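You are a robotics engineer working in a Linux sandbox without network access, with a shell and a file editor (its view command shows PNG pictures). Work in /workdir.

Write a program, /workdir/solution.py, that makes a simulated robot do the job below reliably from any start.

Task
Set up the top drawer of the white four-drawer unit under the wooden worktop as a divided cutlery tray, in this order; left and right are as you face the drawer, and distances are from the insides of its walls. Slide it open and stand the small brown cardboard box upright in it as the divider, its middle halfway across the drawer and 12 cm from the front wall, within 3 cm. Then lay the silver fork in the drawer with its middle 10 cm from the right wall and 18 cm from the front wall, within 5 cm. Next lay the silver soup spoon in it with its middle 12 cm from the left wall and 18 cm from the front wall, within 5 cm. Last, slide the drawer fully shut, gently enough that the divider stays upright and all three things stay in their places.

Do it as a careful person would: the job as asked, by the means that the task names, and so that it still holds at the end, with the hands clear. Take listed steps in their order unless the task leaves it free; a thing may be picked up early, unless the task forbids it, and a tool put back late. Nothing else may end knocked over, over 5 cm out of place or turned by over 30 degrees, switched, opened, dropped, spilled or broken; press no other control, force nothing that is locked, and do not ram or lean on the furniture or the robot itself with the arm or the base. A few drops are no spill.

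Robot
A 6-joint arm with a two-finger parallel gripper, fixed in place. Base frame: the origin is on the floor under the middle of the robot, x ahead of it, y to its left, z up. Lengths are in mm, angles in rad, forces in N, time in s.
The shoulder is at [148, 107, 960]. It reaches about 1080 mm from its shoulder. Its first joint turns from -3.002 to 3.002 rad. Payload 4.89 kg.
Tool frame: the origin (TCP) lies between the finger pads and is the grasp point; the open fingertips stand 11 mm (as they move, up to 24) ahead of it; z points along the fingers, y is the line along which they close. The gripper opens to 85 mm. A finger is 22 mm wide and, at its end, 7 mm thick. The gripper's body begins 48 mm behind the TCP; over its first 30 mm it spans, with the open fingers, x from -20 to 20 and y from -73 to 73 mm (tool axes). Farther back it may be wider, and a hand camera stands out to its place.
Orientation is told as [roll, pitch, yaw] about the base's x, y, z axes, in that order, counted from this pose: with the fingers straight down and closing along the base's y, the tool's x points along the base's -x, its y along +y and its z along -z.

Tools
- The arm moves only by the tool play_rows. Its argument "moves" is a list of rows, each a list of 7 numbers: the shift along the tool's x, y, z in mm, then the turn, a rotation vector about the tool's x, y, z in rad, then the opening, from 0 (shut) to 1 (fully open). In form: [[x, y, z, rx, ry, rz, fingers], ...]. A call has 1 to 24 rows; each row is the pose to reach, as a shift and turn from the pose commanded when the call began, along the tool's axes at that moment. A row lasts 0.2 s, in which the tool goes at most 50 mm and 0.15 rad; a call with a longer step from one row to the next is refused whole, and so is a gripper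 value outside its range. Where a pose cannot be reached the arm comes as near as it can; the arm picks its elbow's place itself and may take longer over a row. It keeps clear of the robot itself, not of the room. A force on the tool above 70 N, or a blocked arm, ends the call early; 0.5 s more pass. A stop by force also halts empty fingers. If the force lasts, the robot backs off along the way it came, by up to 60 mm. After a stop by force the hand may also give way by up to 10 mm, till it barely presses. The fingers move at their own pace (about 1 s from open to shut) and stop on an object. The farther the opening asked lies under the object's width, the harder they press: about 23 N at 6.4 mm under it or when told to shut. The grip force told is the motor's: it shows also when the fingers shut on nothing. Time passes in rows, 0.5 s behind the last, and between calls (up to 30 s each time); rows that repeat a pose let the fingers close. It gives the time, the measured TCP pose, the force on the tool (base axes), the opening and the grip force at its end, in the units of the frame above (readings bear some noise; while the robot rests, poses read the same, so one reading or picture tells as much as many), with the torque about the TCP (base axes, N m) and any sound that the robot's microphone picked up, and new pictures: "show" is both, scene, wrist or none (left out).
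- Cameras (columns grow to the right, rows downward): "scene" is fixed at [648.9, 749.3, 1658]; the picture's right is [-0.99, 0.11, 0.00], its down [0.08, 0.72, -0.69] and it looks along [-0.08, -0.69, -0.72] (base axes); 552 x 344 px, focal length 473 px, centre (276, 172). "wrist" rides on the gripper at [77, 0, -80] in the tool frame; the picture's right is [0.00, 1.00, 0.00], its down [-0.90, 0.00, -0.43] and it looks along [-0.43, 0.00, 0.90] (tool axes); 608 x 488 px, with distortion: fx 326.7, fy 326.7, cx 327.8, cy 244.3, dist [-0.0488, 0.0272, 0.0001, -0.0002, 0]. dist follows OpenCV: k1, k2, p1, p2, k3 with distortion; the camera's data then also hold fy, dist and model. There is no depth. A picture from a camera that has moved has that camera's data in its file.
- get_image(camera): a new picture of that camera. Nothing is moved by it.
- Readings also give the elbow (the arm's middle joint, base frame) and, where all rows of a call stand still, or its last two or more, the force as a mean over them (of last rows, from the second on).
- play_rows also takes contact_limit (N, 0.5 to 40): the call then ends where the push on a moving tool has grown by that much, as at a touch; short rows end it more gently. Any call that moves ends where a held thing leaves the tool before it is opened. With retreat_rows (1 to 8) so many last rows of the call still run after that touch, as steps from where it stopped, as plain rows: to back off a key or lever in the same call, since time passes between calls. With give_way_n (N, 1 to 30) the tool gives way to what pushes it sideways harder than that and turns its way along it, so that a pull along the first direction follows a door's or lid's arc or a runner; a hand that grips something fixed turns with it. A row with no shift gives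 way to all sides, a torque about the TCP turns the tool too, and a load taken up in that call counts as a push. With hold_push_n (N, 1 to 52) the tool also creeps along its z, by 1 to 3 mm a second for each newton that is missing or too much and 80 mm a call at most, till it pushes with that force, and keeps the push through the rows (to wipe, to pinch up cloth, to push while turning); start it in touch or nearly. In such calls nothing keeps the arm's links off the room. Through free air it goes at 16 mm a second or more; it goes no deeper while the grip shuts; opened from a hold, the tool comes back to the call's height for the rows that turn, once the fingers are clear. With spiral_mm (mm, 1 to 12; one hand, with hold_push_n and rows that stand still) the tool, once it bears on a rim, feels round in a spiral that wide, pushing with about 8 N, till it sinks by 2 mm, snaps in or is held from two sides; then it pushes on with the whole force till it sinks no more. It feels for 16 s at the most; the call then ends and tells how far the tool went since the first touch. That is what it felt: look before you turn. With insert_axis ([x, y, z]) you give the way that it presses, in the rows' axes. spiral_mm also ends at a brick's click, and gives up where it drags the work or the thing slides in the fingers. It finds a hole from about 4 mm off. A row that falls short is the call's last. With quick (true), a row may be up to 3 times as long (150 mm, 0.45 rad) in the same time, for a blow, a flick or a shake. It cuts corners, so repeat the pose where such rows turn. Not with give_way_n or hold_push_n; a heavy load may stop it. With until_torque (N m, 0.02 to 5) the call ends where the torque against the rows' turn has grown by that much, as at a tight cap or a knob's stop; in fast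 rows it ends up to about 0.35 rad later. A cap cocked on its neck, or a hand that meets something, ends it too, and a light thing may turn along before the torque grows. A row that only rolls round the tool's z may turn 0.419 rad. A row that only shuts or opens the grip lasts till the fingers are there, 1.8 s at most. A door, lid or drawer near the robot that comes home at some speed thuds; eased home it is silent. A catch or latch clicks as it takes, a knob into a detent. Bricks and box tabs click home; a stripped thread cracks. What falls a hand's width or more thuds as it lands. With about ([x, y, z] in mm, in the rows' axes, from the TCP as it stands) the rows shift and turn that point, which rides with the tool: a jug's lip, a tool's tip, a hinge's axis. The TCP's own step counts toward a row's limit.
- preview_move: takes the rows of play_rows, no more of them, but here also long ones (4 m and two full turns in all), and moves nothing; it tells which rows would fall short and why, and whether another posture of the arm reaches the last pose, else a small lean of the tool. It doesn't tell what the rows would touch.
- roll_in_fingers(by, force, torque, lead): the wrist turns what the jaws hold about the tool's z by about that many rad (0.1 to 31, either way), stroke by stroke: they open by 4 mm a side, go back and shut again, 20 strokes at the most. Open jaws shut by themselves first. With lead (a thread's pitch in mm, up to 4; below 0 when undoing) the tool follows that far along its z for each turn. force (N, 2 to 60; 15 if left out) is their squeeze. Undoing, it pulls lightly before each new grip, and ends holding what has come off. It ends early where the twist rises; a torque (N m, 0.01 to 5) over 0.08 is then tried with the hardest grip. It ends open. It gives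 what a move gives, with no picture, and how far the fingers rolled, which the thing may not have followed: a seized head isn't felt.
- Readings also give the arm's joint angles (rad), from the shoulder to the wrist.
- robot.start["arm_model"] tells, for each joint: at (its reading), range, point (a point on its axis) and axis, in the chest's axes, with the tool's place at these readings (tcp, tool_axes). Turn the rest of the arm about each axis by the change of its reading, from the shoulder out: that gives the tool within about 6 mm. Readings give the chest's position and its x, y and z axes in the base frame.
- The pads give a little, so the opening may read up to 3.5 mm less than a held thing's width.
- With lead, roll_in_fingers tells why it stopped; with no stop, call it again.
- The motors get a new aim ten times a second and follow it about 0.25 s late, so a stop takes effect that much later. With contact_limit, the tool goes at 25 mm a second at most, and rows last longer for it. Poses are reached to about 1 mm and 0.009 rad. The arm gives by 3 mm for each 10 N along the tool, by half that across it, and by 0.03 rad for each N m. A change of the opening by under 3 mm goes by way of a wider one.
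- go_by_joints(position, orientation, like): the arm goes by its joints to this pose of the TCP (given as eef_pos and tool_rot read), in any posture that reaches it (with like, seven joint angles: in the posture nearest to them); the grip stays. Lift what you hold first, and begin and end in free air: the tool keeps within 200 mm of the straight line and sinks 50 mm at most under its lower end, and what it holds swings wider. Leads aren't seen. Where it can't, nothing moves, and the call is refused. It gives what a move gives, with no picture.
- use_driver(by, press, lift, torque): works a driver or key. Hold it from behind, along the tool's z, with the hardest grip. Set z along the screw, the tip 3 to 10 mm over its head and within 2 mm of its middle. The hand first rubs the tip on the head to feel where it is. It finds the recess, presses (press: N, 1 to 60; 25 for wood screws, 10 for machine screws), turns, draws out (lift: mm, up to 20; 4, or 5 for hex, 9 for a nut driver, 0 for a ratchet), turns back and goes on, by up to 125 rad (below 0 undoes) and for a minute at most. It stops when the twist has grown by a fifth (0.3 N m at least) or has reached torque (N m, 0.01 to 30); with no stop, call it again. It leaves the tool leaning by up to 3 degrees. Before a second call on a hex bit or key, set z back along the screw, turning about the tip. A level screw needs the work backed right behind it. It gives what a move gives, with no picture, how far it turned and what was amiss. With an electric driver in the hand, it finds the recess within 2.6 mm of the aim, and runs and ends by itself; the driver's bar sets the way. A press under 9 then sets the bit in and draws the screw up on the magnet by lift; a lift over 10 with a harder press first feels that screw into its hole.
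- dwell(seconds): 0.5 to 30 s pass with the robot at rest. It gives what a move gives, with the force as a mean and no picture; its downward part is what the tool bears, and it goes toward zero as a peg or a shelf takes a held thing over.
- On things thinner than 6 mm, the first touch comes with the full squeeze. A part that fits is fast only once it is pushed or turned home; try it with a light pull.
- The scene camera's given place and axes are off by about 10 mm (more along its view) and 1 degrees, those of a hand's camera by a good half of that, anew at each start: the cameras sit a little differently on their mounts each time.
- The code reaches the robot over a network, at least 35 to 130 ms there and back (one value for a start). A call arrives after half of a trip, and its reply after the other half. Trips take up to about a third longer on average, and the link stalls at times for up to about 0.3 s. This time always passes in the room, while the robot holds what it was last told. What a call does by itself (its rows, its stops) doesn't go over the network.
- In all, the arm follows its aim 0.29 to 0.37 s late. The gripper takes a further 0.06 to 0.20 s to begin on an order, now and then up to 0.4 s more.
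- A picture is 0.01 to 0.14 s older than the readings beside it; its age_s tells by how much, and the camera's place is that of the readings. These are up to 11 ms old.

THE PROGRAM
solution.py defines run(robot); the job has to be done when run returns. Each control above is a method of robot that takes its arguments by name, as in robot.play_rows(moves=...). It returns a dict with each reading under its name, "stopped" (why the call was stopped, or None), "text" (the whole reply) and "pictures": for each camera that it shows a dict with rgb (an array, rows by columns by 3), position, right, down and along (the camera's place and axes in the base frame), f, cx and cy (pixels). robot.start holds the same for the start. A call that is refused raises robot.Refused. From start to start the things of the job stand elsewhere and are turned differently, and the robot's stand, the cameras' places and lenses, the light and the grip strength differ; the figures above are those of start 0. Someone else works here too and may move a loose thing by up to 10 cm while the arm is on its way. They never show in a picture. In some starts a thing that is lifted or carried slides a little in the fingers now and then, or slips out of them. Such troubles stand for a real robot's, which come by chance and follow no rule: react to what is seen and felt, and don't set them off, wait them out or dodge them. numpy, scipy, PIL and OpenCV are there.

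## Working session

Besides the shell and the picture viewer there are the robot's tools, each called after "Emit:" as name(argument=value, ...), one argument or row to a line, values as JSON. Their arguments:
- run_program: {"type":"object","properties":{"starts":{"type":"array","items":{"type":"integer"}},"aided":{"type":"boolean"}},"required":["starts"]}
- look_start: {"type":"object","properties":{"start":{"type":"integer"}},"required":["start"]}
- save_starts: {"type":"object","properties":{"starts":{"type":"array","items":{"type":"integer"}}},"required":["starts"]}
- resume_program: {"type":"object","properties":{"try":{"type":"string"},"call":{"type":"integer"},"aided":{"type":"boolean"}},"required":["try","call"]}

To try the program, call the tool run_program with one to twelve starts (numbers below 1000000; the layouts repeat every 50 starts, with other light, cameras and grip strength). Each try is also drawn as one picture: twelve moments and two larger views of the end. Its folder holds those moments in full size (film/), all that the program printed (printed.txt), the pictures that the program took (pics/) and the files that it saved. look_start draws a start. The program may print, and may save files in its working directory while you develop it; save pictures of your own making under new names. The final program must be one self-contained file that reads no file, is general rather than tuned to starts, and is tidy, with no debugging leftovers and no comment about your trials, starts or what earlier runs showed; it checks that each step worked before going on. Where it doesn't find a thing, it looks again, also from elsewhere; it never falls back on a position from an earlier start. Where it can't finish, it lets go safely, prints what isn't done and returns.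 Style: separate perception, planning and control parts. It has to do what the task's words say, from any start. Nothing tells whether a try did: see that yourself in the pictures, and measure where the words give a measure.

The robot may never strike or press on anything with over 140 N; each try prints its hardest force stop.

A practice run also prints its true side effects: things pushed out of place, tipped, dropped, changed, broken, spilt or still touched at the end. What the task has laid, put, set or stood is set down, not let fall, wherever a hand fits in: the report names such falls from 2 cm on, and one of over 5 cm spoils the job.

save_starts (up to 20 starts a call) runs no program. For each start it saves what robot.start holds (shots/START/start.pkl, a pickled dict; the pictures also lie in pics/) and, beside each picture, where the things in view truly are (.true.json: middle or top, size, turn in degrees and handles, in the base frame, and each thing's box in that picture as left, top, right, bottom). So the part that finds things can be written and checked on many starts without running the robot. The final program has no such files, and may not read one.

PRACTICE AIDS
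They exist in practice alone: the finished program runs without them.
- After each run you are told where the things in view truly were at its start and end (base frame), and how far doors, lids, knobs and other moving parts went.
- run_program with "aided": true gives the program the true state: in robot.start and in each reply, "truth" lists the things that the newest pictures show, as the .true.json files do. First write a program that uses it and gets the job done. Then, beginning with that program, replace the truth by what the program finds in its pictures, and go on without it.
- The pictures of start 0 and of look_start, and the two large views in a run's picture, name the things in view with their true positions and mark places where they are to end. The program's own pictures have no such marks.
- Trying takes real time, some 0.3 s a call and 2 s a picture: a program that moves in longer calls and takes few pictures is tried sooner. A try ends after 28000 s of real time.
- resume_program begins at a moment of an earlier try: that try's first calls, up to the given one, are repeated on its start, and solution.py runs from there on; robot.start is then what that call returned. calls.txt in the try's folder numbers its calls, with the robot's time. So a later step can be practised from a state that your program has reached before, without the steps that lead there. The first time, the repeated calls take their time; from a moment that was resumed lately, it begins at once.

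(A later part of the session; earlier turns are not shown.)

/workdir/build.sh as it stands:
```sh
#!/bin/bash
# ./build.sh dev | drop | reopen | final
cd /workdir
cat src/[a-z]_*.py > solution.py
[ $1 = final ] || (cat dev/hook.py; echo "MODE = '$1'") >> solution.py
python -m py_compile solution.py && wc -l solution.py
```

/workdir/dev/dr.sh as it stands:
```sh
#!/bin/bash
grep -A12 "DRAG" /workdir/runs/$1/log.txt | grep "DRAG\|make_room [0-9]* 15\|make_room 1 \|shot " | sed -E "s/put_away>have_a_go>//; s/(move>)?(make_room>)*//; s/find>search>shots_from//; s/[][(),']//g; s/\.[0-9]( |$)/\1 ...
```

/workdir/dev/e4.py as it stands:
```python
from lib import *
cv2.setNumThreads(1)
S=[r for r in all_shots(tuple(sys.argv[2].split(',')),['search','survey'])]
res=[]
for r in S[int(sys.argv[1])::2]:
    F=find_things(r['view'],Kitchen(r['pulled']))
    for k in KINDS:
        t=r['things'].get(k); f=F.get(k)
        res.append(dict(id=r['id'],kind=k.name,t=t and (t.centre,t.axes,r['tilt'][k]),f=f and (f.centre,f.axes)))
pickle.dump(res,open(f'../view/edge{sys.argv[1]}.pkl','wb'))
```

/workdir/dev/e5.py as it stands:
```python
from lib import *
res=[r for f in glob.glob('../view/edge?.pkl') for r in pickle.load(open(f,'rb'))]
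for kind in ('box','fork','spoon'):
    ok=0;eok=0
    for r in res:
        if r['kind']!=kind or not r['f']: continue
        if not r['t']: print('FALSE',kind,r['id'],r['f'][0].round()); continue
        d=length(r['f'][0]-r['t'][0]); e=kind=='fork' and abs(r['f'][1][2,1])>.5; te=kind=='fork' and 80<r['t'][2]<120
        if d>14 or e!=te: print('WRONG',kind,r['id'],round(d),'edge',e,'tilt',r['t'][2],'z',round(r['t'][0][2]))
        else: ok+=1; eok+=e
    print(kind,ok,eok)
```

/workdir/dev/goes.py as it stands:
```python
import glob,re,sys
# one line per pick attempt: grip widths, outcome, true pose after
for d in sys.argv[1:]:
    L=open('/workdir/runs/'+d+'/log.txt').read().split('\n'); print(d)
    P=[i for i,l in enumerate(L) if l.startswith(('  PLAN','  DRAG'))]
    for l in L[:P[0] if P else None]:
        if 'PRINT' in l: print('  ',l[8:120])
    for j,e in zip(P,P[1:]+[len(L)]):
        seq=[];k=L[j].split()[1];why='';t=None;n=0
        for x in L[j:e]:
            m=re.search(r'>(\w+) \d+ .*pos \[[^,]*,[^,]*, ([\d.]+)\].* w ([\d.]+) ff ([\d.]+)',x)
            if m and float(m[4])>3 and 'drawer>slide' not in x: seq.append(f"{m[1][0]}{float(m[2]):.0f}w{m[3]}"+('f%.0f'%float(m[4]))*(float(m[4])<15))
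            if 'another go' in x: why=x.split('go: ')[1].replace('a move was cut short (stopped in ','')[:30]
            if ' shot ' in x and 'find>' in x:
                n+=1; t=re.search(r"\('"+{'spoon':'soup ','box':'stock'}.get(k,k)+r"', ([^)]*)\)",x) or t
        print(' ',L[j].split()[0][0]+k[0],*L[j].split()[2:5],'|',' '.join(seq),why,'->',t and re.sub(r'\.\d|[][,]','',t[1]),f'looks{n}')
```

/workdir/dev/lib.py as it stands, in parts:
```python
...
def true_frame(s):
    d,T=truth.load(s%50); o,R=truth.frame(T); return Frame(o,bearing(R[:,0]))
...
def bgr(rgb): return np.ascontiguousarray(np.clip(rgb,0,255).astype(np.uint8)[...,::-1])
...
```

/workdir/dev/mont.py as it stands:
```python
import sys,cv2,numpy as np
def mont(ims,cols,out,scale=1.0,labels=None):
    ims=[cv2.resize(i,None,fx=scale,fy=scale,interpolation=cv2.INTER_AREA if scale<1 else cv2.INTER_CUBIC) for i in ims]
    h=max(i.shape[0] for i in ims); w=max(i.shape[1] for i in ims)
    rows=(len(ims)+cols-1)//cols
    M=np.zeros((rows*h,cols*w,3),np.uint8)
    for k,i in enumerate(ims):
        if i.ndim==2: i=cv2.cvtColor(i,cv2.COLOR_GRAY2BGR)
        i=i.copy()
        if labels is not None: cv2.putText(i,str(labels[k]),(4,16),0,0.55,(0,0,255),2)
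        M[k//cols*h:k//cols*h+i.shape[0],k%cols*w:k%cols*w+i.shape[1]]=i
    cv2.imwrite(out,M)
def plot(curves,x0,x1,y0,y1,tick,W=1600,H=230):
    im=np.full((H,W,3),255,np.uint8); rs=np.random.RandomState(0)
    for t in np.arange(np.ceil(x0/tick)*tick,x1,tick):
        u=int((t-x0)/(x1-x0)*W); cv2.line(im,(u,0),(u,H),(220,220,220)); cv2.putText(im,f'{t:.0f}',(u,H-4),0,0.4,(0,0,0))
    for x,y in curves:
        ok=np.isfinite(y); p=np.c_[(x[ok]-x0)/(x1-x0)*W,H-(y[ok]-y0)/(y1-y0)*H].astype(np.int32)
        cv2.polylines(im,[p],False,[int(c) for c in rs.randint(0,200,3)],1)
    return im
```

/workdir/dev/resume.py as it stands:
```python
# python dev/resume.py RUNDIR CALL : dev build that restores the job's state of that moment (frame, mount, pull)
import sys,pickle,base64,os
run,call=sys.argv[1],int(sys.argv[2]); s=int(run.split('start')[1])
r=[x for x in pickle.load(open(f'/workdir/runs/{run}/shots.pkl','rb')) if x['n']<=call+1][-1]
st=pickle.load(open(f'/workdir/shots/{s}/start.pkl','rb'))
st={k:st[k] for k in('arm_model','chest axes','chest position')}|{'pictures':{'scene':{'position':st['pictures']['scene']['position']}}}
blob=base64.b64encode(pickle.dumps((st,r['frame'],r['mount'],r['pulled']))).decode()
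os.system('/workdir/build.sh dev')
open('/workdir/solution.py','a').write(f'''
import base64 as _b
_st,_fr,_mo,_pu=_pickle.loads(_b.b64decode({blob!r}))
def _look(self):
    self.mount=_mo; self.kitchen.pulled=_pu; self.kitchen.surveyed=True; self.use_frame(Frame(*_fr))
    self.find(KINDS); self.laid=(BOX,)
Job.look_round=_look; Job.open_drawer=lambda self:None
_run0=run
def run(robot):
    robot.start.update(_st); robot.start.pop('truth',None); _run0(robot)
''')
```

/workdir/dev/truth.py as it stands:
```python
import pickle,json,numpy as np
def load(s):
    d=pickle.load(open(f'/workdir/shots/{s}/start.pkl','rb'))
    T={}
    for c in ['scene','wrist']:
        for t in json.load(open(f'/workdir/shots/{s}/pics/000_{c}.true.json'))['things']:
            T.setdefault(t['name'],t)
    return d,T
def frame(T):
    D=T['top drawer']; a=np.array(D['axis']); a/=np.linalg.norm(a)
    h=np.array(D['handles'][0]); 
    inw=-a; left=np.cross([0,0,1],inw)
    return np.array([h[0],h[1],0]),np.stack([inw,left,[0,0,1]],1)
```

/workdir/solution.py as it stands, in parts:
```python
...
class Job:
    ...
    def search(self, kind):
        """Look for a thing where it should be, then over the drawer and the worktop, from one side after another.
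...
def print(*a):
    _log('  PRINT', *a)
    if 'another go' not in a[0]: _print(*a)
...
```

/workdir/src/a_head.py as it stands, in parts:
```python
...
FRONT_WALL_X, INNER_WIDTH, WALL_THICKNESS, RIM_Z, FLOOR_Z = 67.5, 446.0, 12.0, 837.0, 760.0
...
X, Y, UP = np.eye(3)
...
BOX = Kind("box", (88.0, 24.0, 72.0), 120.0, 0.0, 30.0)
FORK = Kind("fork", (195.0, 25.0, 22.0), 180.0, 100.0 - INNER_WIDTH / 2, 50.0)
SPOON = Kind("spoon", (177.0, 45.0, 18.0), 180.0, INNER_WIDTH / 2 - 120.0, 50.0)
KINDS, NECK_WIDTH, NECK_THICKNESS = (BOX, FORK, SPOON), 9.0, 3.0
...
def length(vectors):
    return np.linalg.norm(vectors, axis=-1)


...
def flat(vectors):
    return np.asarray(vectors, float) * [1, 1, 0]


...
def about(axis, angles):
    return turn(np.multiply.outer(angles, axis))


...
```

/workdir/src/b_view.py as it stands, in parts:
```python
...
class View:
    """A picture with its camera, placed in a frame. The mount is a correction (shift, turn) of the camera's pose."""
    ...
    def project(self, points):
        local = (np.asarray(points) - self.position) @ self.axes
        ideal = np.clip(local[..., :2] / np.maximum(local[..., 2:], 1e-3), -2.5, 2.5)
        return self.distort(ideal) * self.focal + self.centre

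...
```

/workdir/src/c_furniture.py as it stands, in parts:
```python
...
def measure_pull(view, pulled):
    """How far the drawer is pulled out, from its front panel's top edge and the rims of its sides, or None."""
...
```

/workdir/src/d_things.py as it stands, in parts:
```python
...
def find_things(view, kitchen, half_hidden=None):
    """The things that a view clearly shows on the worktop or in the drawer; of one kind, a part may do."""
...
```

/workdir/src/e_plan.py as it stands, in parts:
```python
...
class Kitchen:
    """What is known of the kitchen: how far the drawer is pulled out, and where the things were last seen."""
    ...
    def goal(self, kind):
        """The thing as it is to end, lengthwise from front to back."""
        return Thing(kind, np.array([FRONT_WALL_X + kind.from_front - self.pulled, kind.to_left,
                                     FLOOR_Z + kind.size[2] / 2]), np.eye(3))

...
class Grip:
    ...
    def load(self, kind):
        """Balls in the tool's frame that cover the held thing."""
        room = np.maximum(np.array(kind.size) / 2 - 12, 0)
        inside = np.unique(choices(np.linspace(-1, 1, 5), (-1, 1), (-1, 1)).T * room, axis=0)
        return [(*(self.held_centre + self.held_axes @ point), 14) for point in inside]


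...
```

```bash
cd /workdir && grep -v -E "ERR|face>travel" runs/037_start341/log.txt | sed -e "s/\[('stock', [^)]*), //" -e "s/, ('soup.*//" -e 's/put_away>have_a_go>//' | cut -c1-170 | head -50; cd dev; python goes.py 037_start341
```

```text
3 shot 0 wrist find>search>shots_from ('fork', [-76.4, -102.8, 768.0], -178, 99)
  SEEN [('box', [-182.9, 1.2, 796.0], 0, 72), ('fork', [-76.6, -99.4, 772.5], -178, 25)]
6 shot 1 wrist find>search>shots_from ('fork', [-76.4, -102.8, 768.0], -178, 99)
  SEEN [('box', [-182.9, 1.2, 796.0], 1, 72), ('fork', [-73.7, -99.8, 772.5], -177, 25)]
9 shot 2 wrist find>search>shots_from ('fork', [-76.4, -102.8, 768.0], -178, 99)
  SEEN [('spoon', [196.3, -224.6, 919.0], -109, 18)]
11 285.4 move>move>travel 24  pos [-76.5, -102.2, 908.1] F [-0.9, -0.1, 0.5] w 37.8 ff 0.1  
12 286.3 move>move>travel 1  pos [-82.4, -100.6, 886.3] F [-1.4, 0.1, -1.3] w 37.2 ff 0.1  
  PLAN fork lean10 roll0 skew0 w37 pick [-74.2, -99.8, 785.5] wary True
13 287.2 move>move>take>take 1 3.0 pos [-83.8, -100.2, 885.1] F [-0.3, 0.7, 0.0] w 37.4 ff 0.1  
14 shot 3 wrist move>move>take>take ('fork', [-76.4, -102.8, 768.0], -178, 99)
15 291.9 move>move>take>take 19 3.0 pos [-74.9, -99.5, 792.9] F [-0.1, 0.1, -0.4] w 37.2 ff 0.1  
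16 shot 4 wrist move>move>take>take ('fork', [-76.4, -102.8, 768.0], -178, 99)
17 294.2 move>move>take>take 8 2.5 pos [-73.8, -99.3, 783.9] F [-0.8, -0.1, 0.4] w 37.2 ff 0.1 stopped in row 8: the force on the tool changed by as much as was asked; th
18 295.1 move>move>take>take 1  pos [-75.1, -99.5, 786.4] F [0.1, 0.6, 0.4] w 37.2 ff 0.0  
19 296.8 move>move>take>take 1  pos [-75.1, -99.5, 786.9] F [0.4, -0.5, 1.0] w 3.3 ff 27.5  
  PLACE [97.2, -115.0, 943.8] goal [105.0, -120.0, 934.6] 60 33
20 300.8 move>move>carry>carry 21  pos [-132.9, -101.2, 930.8] F [0.1, 0.1, -0.9] w 0.0 ff 22.6 stopped in row 18: the held thing left the tool; the commanded pose is now
  PRINT The fork needs another go: a move was cut short (stopped in row 18: the held thing left the tool; the commanded pose is now the measured one).
21 302.1 let_go 1  pos [-132.7, -101.1, 931.4] F [-0.4, -0.8, 0.6] w 24.0 ff 0.0  
22 305.4 let_go 13 8 pos [-138.4, -101.5, 991.4] F [0.1, 0.5, -0.3] w 24.0 ff 0.1  
25 shot 5 wrist find>search>shots_from ('fork', [-110.3, -47.6, 770.0], 166, 0)
  SEEN [('box', [-182.9, -0.3, 796.0], -1, 72), ('fork', [-107.3, -48.2, 771.0], 166, 22)]
27 318.6 move>move>travel 22  pos [-107.4, -48.3, 883.3] F [0.8, 0.4, 0.6] w 43.3 ff 0.0  
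  PLAN fork lean0 roll0 skew0 w43 pick [-107.3, -48.2, 784.0] wary True
28 319.5 move>move>take>take 1 3.0 pos [-107.6, -47.5, 884.1] F [-0.6, 0.3, -0.5] w 43.3 ff 0.0  
29 shot 6 wrist move>move>take>take ('fork', [-110.3, -47.6, 770.0], 166, 0)
30 324.2 move>move>take>take 19 3.0 pos [-106.6, -47.5, 792.4] F [0.1, -0.4, -0.7] w 43.3 ff 0.0  
31 shot 7 wrist move>move>take>take ('fork', [-110.3, -47.6, 770.0], 166, 0)
32 326.5 move>move>take>take 9 2.5 pos [-106.9, -48.0, 781.7] F [-0.1, -0.6, 0.4] w 43.3 ff 0.7 stopped in row 8: the force on the tool changed by as much as was asked; t
33 327.4 move>move>take>take 1  pos [-107.4, -48.0, 784.6] F [-0.1, 0.3, 0.3] w 43.3 ff 0.0  
34 329.1 move>move>take>take 1  pos [-107.4, -48.0, 784.6] F [-0.1, 0.4, -0.5] w 7.5 ff 31.5  
  PLACE [-122.8, -123.0, 784.0] goal [-122.8, -123.0, 771.0] 180 22
35 333.8 move>move>carry>carry 20  pos [-108.0, -49.1, 980.1] F [-0.4, -0.1, -1.0] w 7.5 ff 31.2  
37 335.8 move>move>carry>carry>travel 4  pos [-123.4, -123.0, 977.3] F [-0.5, -0.5, -1.0] w 0.0 ff 26.0 stopped in row 4: the held thing left the tool; the commanded pose
  PRINT The fork needs another go: a move was cut short (stopped in row 4: the held thing left the tool; the commanded pose is now the measured one).
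38 337.1 let_go 1  pos [-123.3, -123.1, 977.3] F [-0.4, -0.5, -0.2] w 23.8 ff 0.2  
39 340.4 let_go 13 8 pos [-123.9, -123.8, 1037.0] F [0.4, -0.3, -0.4] w 23.8 ff 0.0  
42 shot 8 wrist find>search>shots_from ('fork', [-109.0, -99.9, 770.0], 155, 0)
  SEEN [('box', [-183.6, 0.5, 796.0], 0, 72), ('fork', [-108.8, -99.2, 771.0], 155, 22)]
44 347.8 move>move>travel 4  pos [-111.2, -99.4, 884.9] F [-0.7, -0.6, 0.5] w 42.8 ff 0.1  
  PLAN fork lean0 roll0 skew0 w43 pick [-108.8, -99.2, 784.0] wary True
45 348.7 move>move>take>take 1 3.0 pos [-108.3, -99.9, 884.2] F [0.6, -0.3, -0.2] w 42.8 ff 0.1  
46 shot 9 wrist move>move>take>take ('fork', [-109.0, -99.9, 770.0], 155, 0)
47 353.4 move>move>take>take 19 3.0 pos [-108.8, -99.0, 789.9] F [-0.6, 0.4, 0.2] w 42.8 ff 0.1  
48 shot 10 wrist move>move>take>take ('fork', [-109.0, -99.9, 770.0], 155, 0)
  PRINT The fork needs another go: it is no longer where it was.
49 356.9 let_go 13 8 pos [-109.2, -99.0, 850.3] F [0.6, -0.2, -0.2] w 42.8 ff 0.1  
52 shot 11 wrist find>search>shots_from ('fork', [-109.0, -99.9, 770.0], 155, 0)
  SEEN [('box', [-183.8, 0.0, 796.0], -1, 72), ('fork', [-109.0, -101.9, 771.0], 154, 22)]
037_start341
  Pf lean10 roll0 skew0 | t787w3.3 c931w0.0 row 18: the held thing left th -> -110 -47 770 166 0 looks1
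  Pf lean0 roll0 skew0 | t785w7.5 c980w7.5 t977w0.0 row 4: the held thing left the -> -109 -99 770 155 0 looks1
  Pf lean0 roll0 skew0 |  it is no longer where it was. -> -109 -99 770 155 0 looks1
  Pf lean10 roll0 skew0 | t786w7.9 c979w7.9 t982w7.9 s864w7.9 s796w7.9 s786w7.9  -> -122 -123 770 180 0 looks1
  Ps lean20 roll0 skew12 | t938w7.8 c981w0.0 it isn't properly in the finge -> 197 -223 919 -110 0 looks3
  Ps lean20 roll0 skew12 | t937w7.7 c981w7.7 t990w0.0 row 16: the held thing left th -> 130 -28 919 -121 0 looks4
  Ps lean0 roll0 skew0 | t936w7.8 c978w7.8 t977w7.8 s860w7.8 s800w0.0 it isn't properly in the finge -> -122 99 769 179 13 looks2
  Ps lean0 roll0 skew0 |  it is no longer where it was. -> -122 99 769 179 13 looks1
  Ps lean0 roll0 skew0 | t784w7.5 c979w7.5 t979w7.5 s859w7.5 s794w7.5 s785w7.5  -> -123 103 769 -179 4 looks1
```

Emit:
resume_program(
  try="033_start341",
  call=130,
  aided=true,
)

```text
start 341: the program ran to its end; ended at 568 s after 145 calls; force stops 0; side effects: none; picture: runs/038_start341/film.png
truly, at the start (base frame, mm): top drawer middle [875.0, -535.0, 778.0], slid to 0.0 (shut 0.0, open 475.0); stock cube box middle [643.0, -556.0, 946.0], turned -135.0 degrees; fork middle [725.0, -447.0, 921.0], turned 140.0 degrees; soup spoon middle [683.0, -659.0, 919.0], turned -154.0 degrees
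truly, at the end (base frame, mm): top drawer middle [875.0, -535.0, 778.0], slid to -0.0 (shut 0.0, open 475.0)
truly, parts that move: top drawer slides from 0 (shut) to 475 (open) mm: 0 at the start, 0 to 369.3 on the way, -0 at the end; kettle switch turns from 0 (shut) to 14 (open) degrees: 0 at the start, 0 to 0 on the way, 0 at the end; second drawer slides from 0 (shut) to 475 (open) mm: 0 at the start, 0 to 0 on the way, 0 at the end; third drawer slides from 0 (shut) to 475 (open) mm: 0 at the start, 0 to 0 on the way, 0 at the end
The cutlery tray is set up and the drawer is shut.
```

```bash
cd /workdir && R=$(ls runs | tail -1); grep -v -E "ERR|face>travel" runs/$R/log.txt | sed -e "s/\[('stock', [^)]*), //" -e "s/, ('soup.*//" -e 's/put_away>have_a_go>//' | cut -c1-170 | sed -n 8,36p; cd dev; python goes.py $R
```

```text
12 291.4 move>move>travel 1  pos [-77.1, -99.8, 884.1] F [0.8, -0.1, -0.1] w 37.7 ff 0.2  
  PLAN fork lean0 roll0 skew0 w37 pick [-77.2, -99.5, 784.0] wary True
13 292.3 move>move>take>take 1 3.0 pos [-76.9, -98.8, 883.9] F [-0.4, -0.2, -0.2] w 37.7 ff 0.1  
14 shot 3 wrist move>move>take>take ('fork', [-76.4, -102.8, 768.0], -178, 99)
15 297.0 move>move>take>take 19 3.0 pos [-78.0, -99.7, 792.1] F [0.4, -0.1, -0.1] w 37.2 ff 0.1  
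16 shot 4 wrist move>move>take>take ('fork', [-76.4, -102.8, 768.0], -178, 99)
  PRINT The fork needs another go: it is no longer where it was.
17 300.6 let_go 13 8 pos [-77.9, -99.3, 852.7] F [-0.0, -0.1, 0.6] w 37.8 ff 0.1  
20 shot 5 wrist find>search>shots_from ('fork', [-76.4, -102.8, 768.0], -178, 99)
  SEEN [('box', [-182.2, -0.6, 796.0], -1, 72), ('fork', [-76.1, -100.4, 772.5], -179, 25)]
22 315.5 move>move>travel 20  pos [-85.1, -101.3, 885.0] F [0.1, -0.3, -0.3] w 37.3 ff 0.0  
  PLAN fork lean10 roll0 skew0 w37 pick [-76.6, -100.4, 785.5] wary False
23 316.4 move>move>take>take 1 3.0 pos [-85.6, -100.4, 886.1] F [0.0, 0.1, -0.5] w 37.6 ff 0.0  
24 320.9 move>move>take>take 19 3.0 pos [-77.1, -100.0, 794.3] F [-0.4, -0.8, 0.6] w 37.3 ff 0.1  
25 323.0 move>move>take>take 9 2.5 pos [-76.9, -101.1, 784.1] F [0.4, -0.6, 1.1] w 37.7 ff 0.2 stopped in row 8: the force on the tool changed by as much as was asked; th
26 323.9 move>move>take>take 1  pos [-75.9, -100.5, 786.1] F [-0.3, 0.3, -0.3] w 37.7 ff 0.0  
27 325.6 move>move>take>take 1  pos [-75.9, -100.5, 786.5] F [-0.0, -0.3, 0.4] w 3.4 ff 26.9  
  PLACE [97.2, -115.0, 943.8] goal [105.0, -120.0, 934.6] 60 33
28 330.5 move>move>carry>carry 21  pos [-147.9, -101.7, 979.8] F [0.2, 0.6, -0.2] w 3.4 ff 26.5  
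30 335.4 move>move>carry>carry>travel 21  pos [98.1, -114.3, 981.4] F [0.1, -0.7, -0.6] w 3.4 ff 27.2  
31 337.3 move>move>tip_out 6 3.0 pos [97.1, -114.7, 954.6] F [0.2, -0.8, -0.4] w 3.4 ff 26.9  
32 339.2 move>move>tip_out 6 3.0 pos [97.1, -114.8, 943.3] F [-0.6, -0.7, 0.0] w 3.4 ff 26.8  
33 340.5 move>move>tip_out 1  pos [97.1, -114.8, 943.4] F [-0.1, -0.5, 0.1] w 26.9 ff 0.0  
34 342.0 move>move>tip_out 4  pos [83.1, -102.8, 959.8] F [-0.3, 0.6, 0.8] w 26.9 ff 0.1  
35 343.9 move>move 6  pos [98.1, -115.3, 1043.3] F [0.4, 0.4, -0.4] w 26.9 ff 0.0  
38 shot 6 wrist find>search>shots_from ('fork', [113.0, -124.2, 921.0], 76, 0)
  SEEN [('spoon', [196.2, -223.7, 919.0], -110, 18), ('fork', [112.2, -125.2, 921.0], 76, 22)]
41 shot 7 wrist find>search>shots_from ('fork', [113.0, -124.2, 921.0], 76, 0)
  SEEN [('box', [-182.8, 1.2, 796.0], 0, 72)]
038_start341
  Pf lean0 roll0 skew0 |  it is no longer where it was. -> -76 -102 768 -178 99 looks1
  Pf lean10 roll0 skew0 | t786w3.4 c980w3.4 t981w3.4 t955w3.4 t943w3.4  -> 113 -124 921 76 0 looks2
  Pf lean0 roll0 skew0 | t936w7.6 c979w7.6 t977w7.6 s858w7.6 s794w7.6 s786w7.6  -> -123 -122 770 0 0 looks1
  Ps lean20 roll0 skew12 | t938w8.0 c981w8.0 t981w2.6 s919w0.0 it isn't properly in the finge -> -147 135 769 25 17 looks1
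  Ps lean0 roll0 skew0 | t785w7.2 c978w7.2 t979w0.0f10 it isn't properly in the finge -> -197 125 769 13 13 looks1
  Ps lean0 roll0 skew0 |  it is no longer where it was. -> -197 125 769 13 13 looks2
  Ps lean10 roll0 skew0 | t786w8.1 c980w8.1 t981w8.1 s864w8.1 s795w8.1 s786w8.1  -> -121 103 769 -1 13 looks2
```

```bash
cd /workdir && cd dev && export OMP_NUM_THREADS=1 OPENBLAS_NUM_THREADS=1; (python e4.py 0 030,031 & python e4.py 1 030,031; wait); python e5.py
```

```text
box 169 0
fork 150 0
spoon 96 0
```

```bash
cd /workdir && diff -ru src_bak_0630 src | grep -v '^ ' | cut -c1-140
```

```text
diff -ru src_bak_0630/a_head.py src/a_head.py
--- src_bak_0630/a_head.py	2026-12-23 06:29:04.839158461 +0000
+++ src/a_head.py	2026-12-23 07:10:08.517548956 +0000
@@ -52,7 +52,7 @@
-KINDS, NECK_WIDTH = (BOX, FORK, SPOON), 9.0
+KINDS, NECK_WIDTH, NECK_THICKNESS = (BOX, FORK, SPOON), 9.0, 3.0
@@ -177,6 +177,10 @@
+    def on_edge(self):
+        return self.kind is not BOX and abs(self.axes[2, 1]) > 0.5
+
+    @property
@@ -190,7 +194,7 @@
-        return NECK_WIDTH
+        return NECK_THICKNESS if self.on_edge else NECK_WIDTH
diff -ru src_bak_0630/d_things.py src/d_things.py
--- src_bak_0630/d_things.py	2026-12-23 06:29:04.839193552 +0000
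+++ src/d_things.py	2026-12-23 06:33:42.775474577 +0000
@@ -50,30 +50,37 @@
-def cutlery_model(kind):
-    """A piece of cutlery, with the bare surface round it."""
+def cutlery_model(kind, up=UP):
+    """A piece of cutlery that lies flat, or else on an edge, with the bare surface round it."""
+    widths = widths if up[2] else 3 + widths / 4
-        return x, side * (np.interp(x, along, widths) + beyond), np.interp(x, along, heights) - kind.size[2] / 2
+        middle = x * X + (np.interp(x, along, heights) - kind.size[2] / 2) * UP
+        return middle + side * (np.interp(x, along, widths) + beyond) * np.cross(up, X)
-        width, look = 2 * spot(x, 1)[1], MOTTLED if along[0] < x < along[-1] else BARE
+        width, look = 2 * np.interp(x, along, widths), MOTTLED if along[0] < x < along[-1] else BARE
-        patches += [(spot(x, (2 * i + 1) / count - 1), UP, look, 7 * width / count) for i in range(count)]
-        patches += [(spot(x, side, 6), UP, BARE, 49) for side in (1, -1)]
+        patches += [(spot(x, (2 * i + 1) / count - 1), up, look, 7 * width / count) for i in range(count)]
+        patches += [(spot(x, side, 6), up, BARE, 49) for side in (1, -1)]
-    return Model(patches, [(start, end, UP, UP * 0) for start, end in zip(round_it, round_it[1:] + round_it[:1])], 5)
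+    return Model(patches, [(start, end, up, up * 0) for start, end in zip(round_it, round_it[1:] + round_it[:1])], 5)
+FORK_ON_EDGE = {side: cutlery_model(FORK, side * Y) for side in (1, -1)}
+
+
+def model_of(kind, axes):
+    return FORK_ON_EDGE.get(round(axes[2, 1]) * (kind is FORK), MODELS[kind])
-    fallen = [about(axis, angle) for axis in (X, Y) for angle in (np.pi / 2, -np.pi / 2)]
-    return [np.eye(3)] + fallen * (kind is BOX)
+    tipping_axes = {BOX: (X, Y), FORK: (X,), SPOON: ()}[kind]
+    return [np.eye(3)] + [about(axis, angle) for axis in tipping_axes for angle in (np.pi / 2, -np.pi / 2)]
@@ -161,7 +168,7 @@
-        model, centres, axes = MODELS[kind], np.array(centres), np.array(axes)
+        model, centres, axes = model_of(kind, axes[0]), np.array(centres), np.array(axes)
@@ -196,8 +203,8 @@
-            options = about(UP, np.arange(turns) * 2 * np.pi / turns) @ pose
-            scores = np.array([np.prod(self.match_patches(MODELS[kind], centres, axes[None], looks)[1:], 0).sum(1)
+            model, options = model_of(kind, pose), about(UP, np.arange(turns) * 2 * np.pi / turns) @ pose
+            scores = np.array([np.prod(self.match_patches(model, centres, axes[None], looks)[1:], 0).sum(1)
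diff -ru src_bak_0630/e_plan.py src/e_plan.py
--- src_bak_0630/e_plan.py	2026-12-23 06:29:04.839234915 +0000
+++ src/e_plan.py	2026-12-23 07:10:08.518197742 +0000
@@ -305,7 +305,7 @@
-                        [PANEL_X, 0, PANEL_TOP_Z - 4] + np.outer(across, 70 * Y))
+                        [PANEL_X, 0, PANEL_TOP_Z - 2] + np.outer(across, 70 * Y))
@@ -362,11 +362,16 @@
-        A box that lies flat or upside down is first set on its end, and from there upright.
+        A box that lies flat or upside down is first set on its end, and from there upright. A fork that stands on
+        its edge is first leant halfway over, just above the surface.
-        if pose[2, 2] < 0.5:
+        if thing.on_edge:
+            for in_drawer in (False, True):
+                places = self.free_places(kind, [turn(turn_vector(pose) / 2)], in_drawer)[:32]
+                yield [replace(place, centre=place.centre + 8 * UP) for place in places]
+        elif pose[2, 2] < 0.5:
diff -ru src_bak_0630/g_job.py src/g_job.py
--- src_bak_0630/g_job.py	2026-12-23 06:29:04.839258575 +0000
+++ src/g_job.py	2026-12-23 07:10:08.519518273 +0000
@@ -185,7 +185,7 @@
-            if hand.feel(pos, rot):
+            if hand.feel(pos + back * 0.8, rot) or hand.feel(pos, rot):
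@@ -248,7 +248,10 @@
-        self.set_down(place, replace(goal, sure=thing.sure))
+        self.kitchen.things[thing.kind] = replace(goal, sure=thing.sure)
+        release = self.tip_out if goal.on_edge else self.set_down
+        release(place)
+        self.hand.line(place.above(HOVER), step=15)
@@ -285,7 +288,7 @@
-        if not (1.0 if grip.width == NECK_WIDTH else grip.width - 5) < self.hand.width < grip.width + 5:
+        if not (1.0 if grip.width <= NECK_WIDTH else grip.width - 5) < self.hand.width < grip.width + 5:
@@ -300,9 +303,9 @@
-    def set_down(self, place, goal):
+    def set_down(self, place):
-        hand, self.kitchen.things[goal.kind] = self.hand, goal
+        hand = self.hand
@@ -311,7 +314,15 @@
-        hand.line(place.above(HOVER), step=15)
+
+    def tip_out(self, place):
+        """Lower a leaning fork, open the fingers and draw them out from under it, so that it settles flat."""
+        hand = self.hand
+        if hand.feel(place.above(10), place.rot):
+            raise Trouble("it met something on its way down")
+        hand.feel(place.pos, place.rot, step=2)
+        hand.grip(place.opening)
+        hand.line(hand.pos - 25 * place.rot[:, 2], step=8)
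```

```bash
cd /workdir && ./build.sh final && awk 'length>120{print FILENAME": "FNR}' solution.py; python -m pyflakes solution.py 2>&1 | head; python - <<'E'
import ast,re,collections
src=open('/workdir/solution.py').read(); t=ast.parse(src)
names=set()
for n in ast.walk(t):
    if isinstance(n,(ast.FunctionDef,ast.ClassDef)): names.add(n.name)
    if isinstance(n,ast.Name) and isinstance(n.ctx,ast.Store): names.add(n.id)
    if isinstance(n,ast.alias): names.add(n.asname or n.name)
print('used once:',[n for n in names if len(re.findall(r'\b'+n+r'\b',src))<2])
print([l for l in src.split('\n') if re.search(r'open\(|pickle|truth|start \d|trial|debug|TODO',l)])
E
```

```text
1602 solution.py
python3.13: No module named pyflakes
used once: ['__getitem__']
[]
```

Emit:
run_program(
  starts=[500,501,502,503,504,505,506,507,508,509,510,511],
)

```text
start 500: the program ran to its end; ended at 287 s after 132 calls; force stops 0; side effects: none; picture: runs/039_start500/film.png
truly, at the start (base frame, mm): top drawer middle [1017.0, -181.0, 778.0], slid to 0.0 (shut 0.0, open 475.0); stock cube box middle [840.0, -151.0, 946.0], turned -135.0 degrees; fork middle [916.0, -102.0, 921.0], turned -45.0 degrees; soup spoon middle [867.0, -360.0, 919.0], turned -139.0 degrees
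truly, at the end (base frame, mm): top drawer middle [1017.0, -181.0, 778.0], slid to -0.0 (shut 0.0, open 475.0)
truly, parts that move: top drawer slides from 0 (shut) to 475 (open) mm: 0 at the start, 0 to 371 on the way, -0 at the end; kettle switch turns from 0 (shut) to 14 (open) degrees: 0 at the start, 0 to 0 on the way, 0 at the end; second drawer slides from 0 (shut) to 475 (open) mm: 0 at the start, 0 to 0 on the way, 0 at the end; third drawer slides from 0 (shut) to 475 (open) mm: 0 at the start, 0 to 0 on the way, 0 at the end
The spoon needs another go: it is no longer where it was.
The cutlery tray is set up and the drawer is shut.

start 501: the program ran to its end; ended at 234 s after 107 calls; force stops 0; side effects: none; picture: runs/039_start501/film.png
truly, at the start (base frame, mm): top drawer middle [946.0, -393.0, 778.0], slid to 0.0 (shut 0.0, open 475.0); stock cube box middle [714.0, -389.0, 946.0], turned -135.0 degrees; fork middle [752.0, -279.0, 921.0], turned 53.0 degrees; soup spoon middle [750.0, -455.0, 919.0], turned -124.0 degrees
truly, at the end (base frame, mm): top drawer middle [946.0, -393.0, 778.0], slid to -0.0 (shut 0.0, open 475.0)
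truly, parts that move: top drawer slides from 0 (shut) to 475 (open) mm: 0 at the start, 0 to 370 on the way, -0 at the end; kettle switch turns from 0 (shut) to 14 (open) degrees: 0 at the start, 0 to 0 on the way, 0 at the end; second drawer slides from 0 (shut) to 475 (open) mm: 0 at the start, 0 to 0 on the way, 0 at the end; third drawer slides from 0 (shut) to 475 (open) mm: 0 at the start, 0 to 0 on the way, 0 at the end
The cutlery tray is set up and the drawer is shut.

start 502: the program ran to its end; ended at 276 s after 131 calls; force stops 0; side effects: none; picture: runs/039_start502/film.png
truly, at the start (base frame, mm): top drawer middle [805.0, -464.0, 778.0], slid to 0.0 (shut 0.0, open 475.0); stock cube box middle [652.0, -543.0, 946.0], turned -135.0 degrees; fork middle [723.0, -445.0, 921.0], turned 139.0 degrees; soup spoon middle [608.0, -684.0, 919.0], turned 131.0 degrees
truly, at the end (base frame, mm): top drawer middle [805.0, -464.0, 778.0], slid to 0.0 (shut 0.0, open 475.0)
truly, parts that move: top drawer slides from 0 (shut) to 475 (open) mm: 0 at the start, 0 to 368 on the way, 0 at the end; kettle switch turns from 0 (shut) to 14 (open) degrees: 0 at the start, 0 to 0 on the way, 0 at the end; second drawer slides from 0 (shut) to 475 (open) mm: 0 at the start, 0 to 0 on the way, 0 at the end; third drawer slides from 0 (shut) to 475 (open) mm: 0 at the start, 0 to 0 on the way, 0 at the end; tap spout turns from 0 (shut) to 60 (open) degrees: 0 at the start, 0 to 0 on the way, 0 at the end
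The fork needs another go: it is no longer where it was.
The cutlery tray is set up and the drawer is shut.

start 503: the program ran to its end; ended at 289 s after 138 calls; force stops 0; side effects: none; picture: runs/039_start503/film.png
truly, at the start (base frame, mm): top drawer middle [946.0, -393.0, 778.0], slid to 0.0 (shut 0.0, open 475.0); stock cube box middle [764.0, -471.0, 946.0], turned -135.0 degrees; fork middle [902.0, -355.0, 921.0], turned -126.0 degrees; soup spoon middle [780.0, -655.0, 919.0], turned 105.0 degrees
truly, at the end (base frame, mm): top drawer middle [946.0, -393.0, 778.0], slid to -0.0 (shut 0.0, open 475.0)
truly, parts that move: top drawer slides from 0 (shut) to 475 (open) mm: 0 at the start, 0 to 370.3 on the way, -0 at the end; kettle switch turns from 0 (shut) to 14 (open) degrees: 0 at the start, 0 to 0 on the way, 0 at the end; kettle lid turns from 0 (shut) to 82 (open) degrees: -0 at the start, -0 to -0 on the way, -0 at the end; second drawer slides from 0 (shut) to 475 (open) mm: 0 at the start, 0 to 0 on the way, 0 at the end; third drawer slides from 0 (shut) to 475 (open) mm: 0 at the start, 0 to 0 on the way, 0 at the end; tap spout turns from 0 (shut) to 60 (open) degrees: 0 at the start, 0 to 0 on the way, 0 at the end
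The box needs another go: a move was cut short (stopped in row 8: the held thing left the tool; the commanded pose is now the measured one).
The fork needs another go: it is no longer where it was.
The cutlery tray is set up and the drawer is shut.

start 504: the program ran to its end; ended at 309 s after 150 calls; force stops 0; side effects: none; picture: runs/039_start504/film.png
truly, at the start (base frame, mm): top drawer middle [997.0, 441.0, 778.0], slid to 0.0 (shut 0.0, open 475.0); stock cube box middle [892.0, 242.0, 946.0], turned -90.0 degrees; fork middle [921.0, 394.0, 921.0], turned -122.0 degrees; soup spoon middle [990.0, 114.0, 919.0], turned -160.0 degrees
truly, at the end (base frame, mm): top drawer middle [997.0, 441.0, 778.0], slid to 0.0 (shut 0.0, open 475.0)
truly, parts that move: top drawer slides from 0 (shut) to 475 (open) mm: 0 at the start, 0 to 371.3 on the way, 0 at the end; kettle switch turns from 0 (shut) to 14 (open) degrees: 0 at the start, 0 to 0 on the way, 0 at the end; kettle lid turns from 0 (shut) to 82 (open) degrees: -0 at the start, -0 to -0 on the way, -0 at the end; second drawer slides from 0 (shut) to 475 (open) mm: 0 at the start, 0 to 0 on the way, 0 at the end; third drawer slides from 0 (shut) to 475 (open) mm: 0 at the start, 0 to 0 on the way, 0 at the end
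The box needs another go: it isn't properly in the fingers.
The fork needs another go: a move was cut short (stopped in row 9: the held thing left the tool; the commanded pose is now the measured one).
The cutlery tray is set up and the drawer is shut.

start 505: the program ran to its end; ended at 372 s after 178 calls; force stops 0; side effects: none; picture: runs/039_start505/film.png
truly, at the start (base frame, mm): top drawer middle [997.0, -159.0, 778.0], slid to 0.0 (shut 0.0, open 475.0); stock cube box middle [860.0, -329.0, 946.0], turned -90.0 degrees; fork middle [819.0, -173.0, 921.0], turned -30.0 degrees; soup spoon middle [984.0, -400.0, 919.0], turned 80.0 degrees
truly, at the end (base frame, mm): top drawer middle [997.0, -159.0, 778.0], slid to -0.0 (shut 0.0, open 475.0)
truly, parts that move: top drawer slides from 0 (shut) to 475 (open) mm: 0 at the start, 0 to 370 on the way, -0 at the end; kettle switch turns from 0 (shut) to 14 (open) degrees: 0 at the start, 0 to 0 on the way, 0 at the end; kettle lid turns from 0 (shut) to 82 (open) degrees: -0 at the start, -0 to -0 on the way, -0 at the end; second drawer slides from 0 (shut) to 475 (open) mm: 0 at the start, 0 to 0 on the way, 0 at the end; third drawer slides from 0 (shut) to 475 (open) mm: 0 at the start, 0 to 0 on the way, 0 at the end
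The box needs another go: it came to rest too high.
The box needs another go: it isn't properly in the fingers.
The fork needs another go: it is no longer where it was.
The cutlery tray is set up and the drawer is shut.

start 506: the program ran to its end; ended at 327 s after 149 calls; force stops 0; side effects: none; picture: runs/039_start506/film.png
truly, at the start (base frame, mm): top drawer middle [946.0, -464.0, 778.0], slid to 0.0 (shut 0.0, open 475.0); stock cube box middle [828.0, -511.0, 946.0], turned -135.0 degrees; fork middle [810.0, -399.0, 921.0], turned 37.0 degrees; soup spoon middle [826.0, -698.0, 919.0], turned -176.0 degrees
truly, at the end (base frame, mm): top drawer middle [946.0, -464.0, 778.0], slid to -0.0 (shut 0.0, open 475.0)
truly, parts that move: top drawer slides from 0 (shut) to 475 (open) mm: 0 at the start, 0 to 368.4 on the way, -0 at the end; kettle switch turns from 0 (shut) to 14 (open) degrees: 0 at the start, 0 to 0 on the way, 0 at the end; second drawer slides from 0 (shut) to 475 (open) mm: 0 at the start, 0 to 0 on the way, 0 at the end; third drawer slides from 0 (shut) to 475 (open) mm: 0 at the start, 0 to 0 on the way, 0 at the end; tap spout turns from 0 (shut) to 60 (open) degrees: 0 at the start, 0 to 0 on the way, 0 at the end
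The spoon needs another go: a move was cut short (stopped in row 5: the held thing left the tool; the commanded pose is now the measured one).
The cutlery tray is set up and the drawer is shut.

start 507: the program ran to its end; ended at 293 s after 134 calls; force stops 0; side effects: none; picture: runs/039_start507/film.png
truly, at the start (base frame, mm): top drawer middle [997.0, 41.0, 778.0], slid to 0.0 (shut 0.0, open 475.0); stock cube box middle [812.0, -158.0, 946.0], turned -90.0 degrees; fork middle [942.0, 21.0, 921.0], turned -76.0 degrees; soup spoon middle [1072.0, -230.0, 919.0], turned -5.0 degrees
truly, at the end (base frame, mm): top drawer middle [997.0, 41.0, 778.0], slid to 0.0 (shut 0.0, open 475.0)
truly, parts that move: top drawer slides from 0 (shut) to 475 (open) mm: 0 at the start, 0 to 368.2 on the way, 0 at the end; kettle switch turns from 0 (shut) to 14 (open) degrees: 0 at the start, 0 to 0 on the way, 0 at the end; kettle lid turns from 0 (shut) to 82 (open) degrees: -0 at the start, -0 to -0 on the way, -0 at the end; second drawer slides from 0 (shut) to 475 (open) mm: 0 at the start, 0 to 0 on the way, 0 at the end; third drawer slides from 0 (shut) to 475 (open) mm: 0 at the start, 0 to 0 on the way, 0 at the end
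The spoon needs another go: it is no longer where it was.
The cutlery tray is set up and the drawer is shut.

start 508: the program ran to its end; ended at 351 s after 168 calls; force stops 0; side effects: none; picture: runs/039_start508/film.png
truly, at the start (base frame, mm): top drawer middle [1017.0, -605.0, 778.0], slid to 0.0 (shut 0.0, open 475.0); stock cube box middle [861.0, -550.0, 946.0], turned -135.0 degrees; fork middle [935.0, -541.0, 921.0], turned -132.0 degrees; soup spoon middle [680.0, -701.0, 919.0], turned 140.0 degrees
truly, at the end (base frame, mm): top drawer middle [1017.0, -605.0, 778.0], slid to 0.0 (shut 0.0, open 475.0)
truly, parts that move: top drawer slides from 0 (shut) to 475 (open) mm: 0 at the start, 0 to 368.7 on the way, 0 at the end; kettle switch turns from 0 (shut) to 14 (open) degrees: 0 at the start, 0 to 0 on the way, 0 at the end; kettle lid turns from 0 (shut) to 82 (open) degrees: -0 at the start, -0 to -0 on the way, -0 at the end; second drawer slides from 0 (shut) to 475 (open) mm: 0 at the start, 0 to 0 on the way, 0 at the end; third drawer slides from 0 (shut) to 475 (open) mm: 0 at the start, 0 to 0 on the way, 0 at the end
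The fork needs another go: it isn't properly in the fingers.
The fork needs another go: a move was cut short (stopped in row 17: the held thing left the tool; the commanded pose is now the measured one).
The cutlery tray is set up and the drawer is shut.

start 509: the program ran to its end; ended at 286 s after 129 calls; force stops 0; side effects: none; picture: runs/039_start509/film.png
truly, at the start (base frame, mm): top drawer middle [1047.0, 291.0, 778.0], slid to 0.0 (shut 0.0, open 475.0); stock cube box middle [898.0, 176.0, 946.0], turned -90.0 degrees; fork middle [1012.0, 267.0, 921.0], turned -78.0 degrees; soup spoon middle [1073.0, -9.0, 919.0], turned -140.0 degrees
truly, at the end (base frame, mm): top drawer middle [1047.0, 291.0, 778.0], slid to -0.0 (shut 0.0, open 475.0)
truly, parts that move: top drawer slides from 0 (shut) to 475 (open) mm: 0 at the start, 0 to 369.7 on the way, -0 at the end; kettle switch turns from 0 (shut) to 14 (open) degrees: 0 at the start, 0 to 0 on the way, 0 at the end; kettle lid turns from 0 (shut) to 82 (open) degrees: -0 at the start, -0 to -0 on the way, -0 at the end; second drawer slides from 0 (shut) to 475 (open) mm: 0 at the start, 0 to 0 on the way, 0 at the end; third drawer slides from 0 (shut) to 475 (open) mm: 0 at the start, 0 to 0 on the way, 0 at the end; tap spout turns from 0 (shut) to 60 (open) degrees: 0 at the start, 0 to 0 on the way, 0 at the end
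The box needs another go: a move was cut short (stopped in row 15: the held thing left the tool; the commanded pose is now the measured one).
The cutlery tray is set up and the drawer is shut.

start 510: the program ran to its end; ended at 252 s after 123 calls; force stops 0; side effects: none; picture: runs/039_start510/film.png
truly, at the start (base frame, mm): top drawer middle [1097.0, -59.0, 778.0], slid to 0.0 (shut 0.0, open 475.0); stock cube box middle [987.0, -228.0, 946.0], turned -90.0 degrees; fork middle [925.0, -93.0, 921.0], turned -152.0 degrees; soup spoon middle [917.0, -356.0, 919.0], turned -23.0 degrees
truly, at the end (base frame, mm): top drawer middle [1097.0, -59.0, 778.0], slid to 0.0 (shut 0.0, open 475.0)
truly, parts that move: top drawer slides from 0 (shut) to 475 (open) mm: 0 at the start, 0 to 369.1 on the way, 0 at the end; kettle switch turns from 0 (shut) to 14 (open) degrees: 0 at the start, 0 to 0 on the way, 0 at the end; kettle lid turns from 0 (shut) to 82 (open) degrees: -0 at the start, -0 to -0 on the way, -0 at the end; second drawer slides from 0 (shut) to 475 (open) mm: 0 at the start, 0 to 0 on the way, 0 at the end; third drawer slides from 0 (shut) to 475 (open) mm: 0 at the start, 0 to 0 on the way, 0 at the end
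The cutlery tray is set up and the drawer is shut.

start 511: the program ran to its end; ended at 238 s after 108 calls; force stops 0; side effects: none; picture: runs/039_start511/film.png
truly, at the start (base frame, mm): top drawer middle [391.0, -947.0, 778.0], slid to 0.0 (shut 0.0, open 475.0); stock cube box middle [191.0, -805.0, 946.0], turned 180.0 degrees; fork middle [386.0, -869.0, 921.0], turned -163.0 degrees; soup spoon middle [203.0, -925.0, 919.0], turned 122.0 degrees
truly, at the end (base frame, mm): top drawer middle [391.0, -947.0, 778.0], slid to -0.0 (shut 0.0, open 475.0)
truly, parts that move: top drawer slides from 0 (shut) to 475 (open) mm: 0 at the start, 0 to 370.8 on the way, -0 at the end; kettle switch turns from 0 (shut) to 14 (open) degrees: 0 at the start, 0 to 0 on the way, 0 at the end; second drawer slides from 0 (shut) to 475 (open) mm: 0 at the start, 0 to 0 on the way, 0 at the end; third drawer slides from 0 (shut) to 475 (open) mm: 0 at the start, 0 to 0 on the way, 0 at the end
The cutlery tray is set up and the drawer is shut.
```

```bash
cd /workdir; ls runs/039_start500/pics | tr '\n' ' '; cat runs/039_start500/pics/$(ls runs/039_start500/pics | grep json | tail -1) | head -c 900; echo; cat dev/pics.py
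```

```text
000_scene.json 000_scene.png 000_wrist.json 000_wrist.png 001_scene.json 001_scene.png 002_wrist.json 002_wrist.png 007_wrist.json 007_wrist.png 011_wrist.json 011_wrist.png 014_wrist.json 014_wrist.png 018_wrist.json 018_wrist.png 023_wrist.json 023_wrist.png 028_wrist.json 028_wrist.png 045_wrist.json 045_wrist.png 049_wrist.json 049_wrist.png 052_wrist.json 052_wrist.png 067_wrist.json 067_wrist.png 072_wrist.json 072_wrist.png 075_wrist.json 075_wrist.png 091_wrist.json 091_wrist.png 095_wrist.json 095_wrist.png 102_wrist.json 102_wrist.png 105_wrist.json 105_wrist.png 109_wrist.json 109_wrist.png 113_wrist.json 113_wrist.png 119_wrist.json 119_wrist.png 121_wrist.json 121_wrist.png 140_wrist.json 140_wrist.png 143_wrist.json 143_wrist.png 147_wrist.json 147_wrist.png {"position": [714.0, 124.4, 1209.6], "right": [0.2579, 0.9661, -0.011], "down": [0.9661, -0.2577, 0.0165], "along": [0.0131, -0.0148, -0.9998], "f": 326.7, "cx": 327.8, "cy": 244.3, "fy": 326.7, "dist": [-0.0488, 0.0272, 0.0001, -0.0002, 0], "model": "radial", "age_s": 0.034}
import sys,glob,cv2; sys.path.insert(0,'/workdir/dev')
from mont import mont
# pics.py scale cols DIR:first:last ...
ims=[];lab=[]
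for a in sys.argv[3:]:
    d,i,j=a.split(':'); F=sorted(glob.glob(f'/workdir/runs/{d}/pics/*.png'))[int(i):int(j) if j else None]
    ims+=[cv2.imread(f) for f in F]; lab+=[d.split('start')[1]+' '+f.split('/')[-1][:-4] for f in F]
mont(ims,int(sys.argv[2]),'/workdir/view/a.png',float(sys.argv[1]),lab)
```

```bash
cd /workdir/dev && cat > measure.py <<'E'
# python measure.py RUNPREFIX : places of the things in the last look into the drawer, in the true drawer frame
from lib import *
import json
ims=[];lab=[]
for d in sorted(glob.glob(f'/workdir/runs/{sys.argv[1]}_*')):
    s=int(d.split('start')[1]); f=true_frame(s); P=sorted(glob.glob(d+'/pics/*_wrist.png'))[::-1][1:5]
    V=[View(json.load(open(p[:-3]+'json'))|{'rgb':cv2.imread(p)[...,::-1]},f) for p in P]
    pulled=next((m for v in V if (m:=measure_pull(v,370.)) is not None),None); note='' if pulled else ' (pull not seen)'
    K=Kitchen(float(pulled or 370)); F={}
    for i,v in enumerate(V):
        for k,t in find_things(v,K).items(): F.setdefault(k,(t,i))
        if len(F)==3: break
    out=[]
    for k in KINDS:
        if k not in F: out.append(k.name+' NOT SEEN'); continue
        t,i=F[k]; front=t.centre[0]+K.pulled-FRONT_WALL_X; side={BOX:t.centre[1],FORK:t.centre[1]+INNER_WIDTH/2,SPOON:INNER_WIDTH/2-t.centre[1]}[k]
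        out.append(f"{k.name} front {front:.0f} side {side:.0f} miss {length(flat(t.centre-K.goal(k).centre)):.0f} h{t.height:.0f}"+' ODD'*int(t.axes[2,2]<.9 or not t.in_drawer)+f' pic-{i}'*(i>0))
    print(s,' | '.join(out),note)
    im=bgr(V[0].rgb)
    for k in KINDS:
        ring=K.goal(k).centre+about(UP,np.linspace(0,6.3,40))@X*k.tolerance
        cv2.polylines(im,[V[0].project(ring).round().astype(np.int32)],True,(0,220,0))
    ims.append(im); lab.append(str(s))
mont(ims,4,'../view/a.png',.75,lab)
E
python measure.py 039
```

```text
500 box front 123 side 7 miss 8 h72 | fork front 180 side 110 miss 10 h22 | spoon front 189 side 122 miss 9 h18 pic-1  (pull not seen)
501 box front 122 side -6 miss 6 h72 | fork front 180 side 96 miss 4 h22 | spoon front 187 side 121 miss 7 h18  (pull not seen)
502 box front 127 side 4 miss 8 h72 | fork front 187 side 111 miss 13 h22 | spoon front 184 side 121 miss 4 h18  (pull not seen)
503 box front 116 side -6 miss 8 h72 | fork front 177 side 91 miss 9 h22 | spoon front 182 side 124 miss 4 h18  (pull not seen)
504 box front 122 side 4 miss 5 h72 | fork front 171 side 105 miss 10 h22 | spoon front 186 side 121 miss 6 h18  (pull not seen)
505 box front 120 side -1 miss 1 h72 | fork front 184 side 99 miss 4 h22 | spoon front 182 side 122 miss 3 h18  (pull not seen)
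506 box front 130 side 9 miss 13 h72 | fork front 179 side 117 miss 17 h22 | spoon front 189 side 113 miss 11 h18  (pull not seen)
507 box front 122 side -3 miss 4 h72 | fork front 183 side 101 miss 3 h22 | spoon front 181 side 121 miss 1 h18 
508 box front 128 side -11 miss 14 h72 | fork front 187 side 92 miss 10 h22 | spoon front 191 side 138 miss 21 h18  (pull not seen)
509 box front 119 side 1 miss 2 h72 | fork front 185 side 105 miss 7 h22 | spoon front 185 side 111 miss 10 h18  (pull not seen)
510 box front 117 side -2 miss 4 h72 | fork front 175 side 101 miss 6 h22 | spoon front 175 side 120 miss 5 h18  (pull not seen)
511 box front 126 side -4 miss 8 h72 | fork front 189 side 97 miss 10 h22 | spoon front 185 side 125 miss 7 h18  (pull not seen)
```

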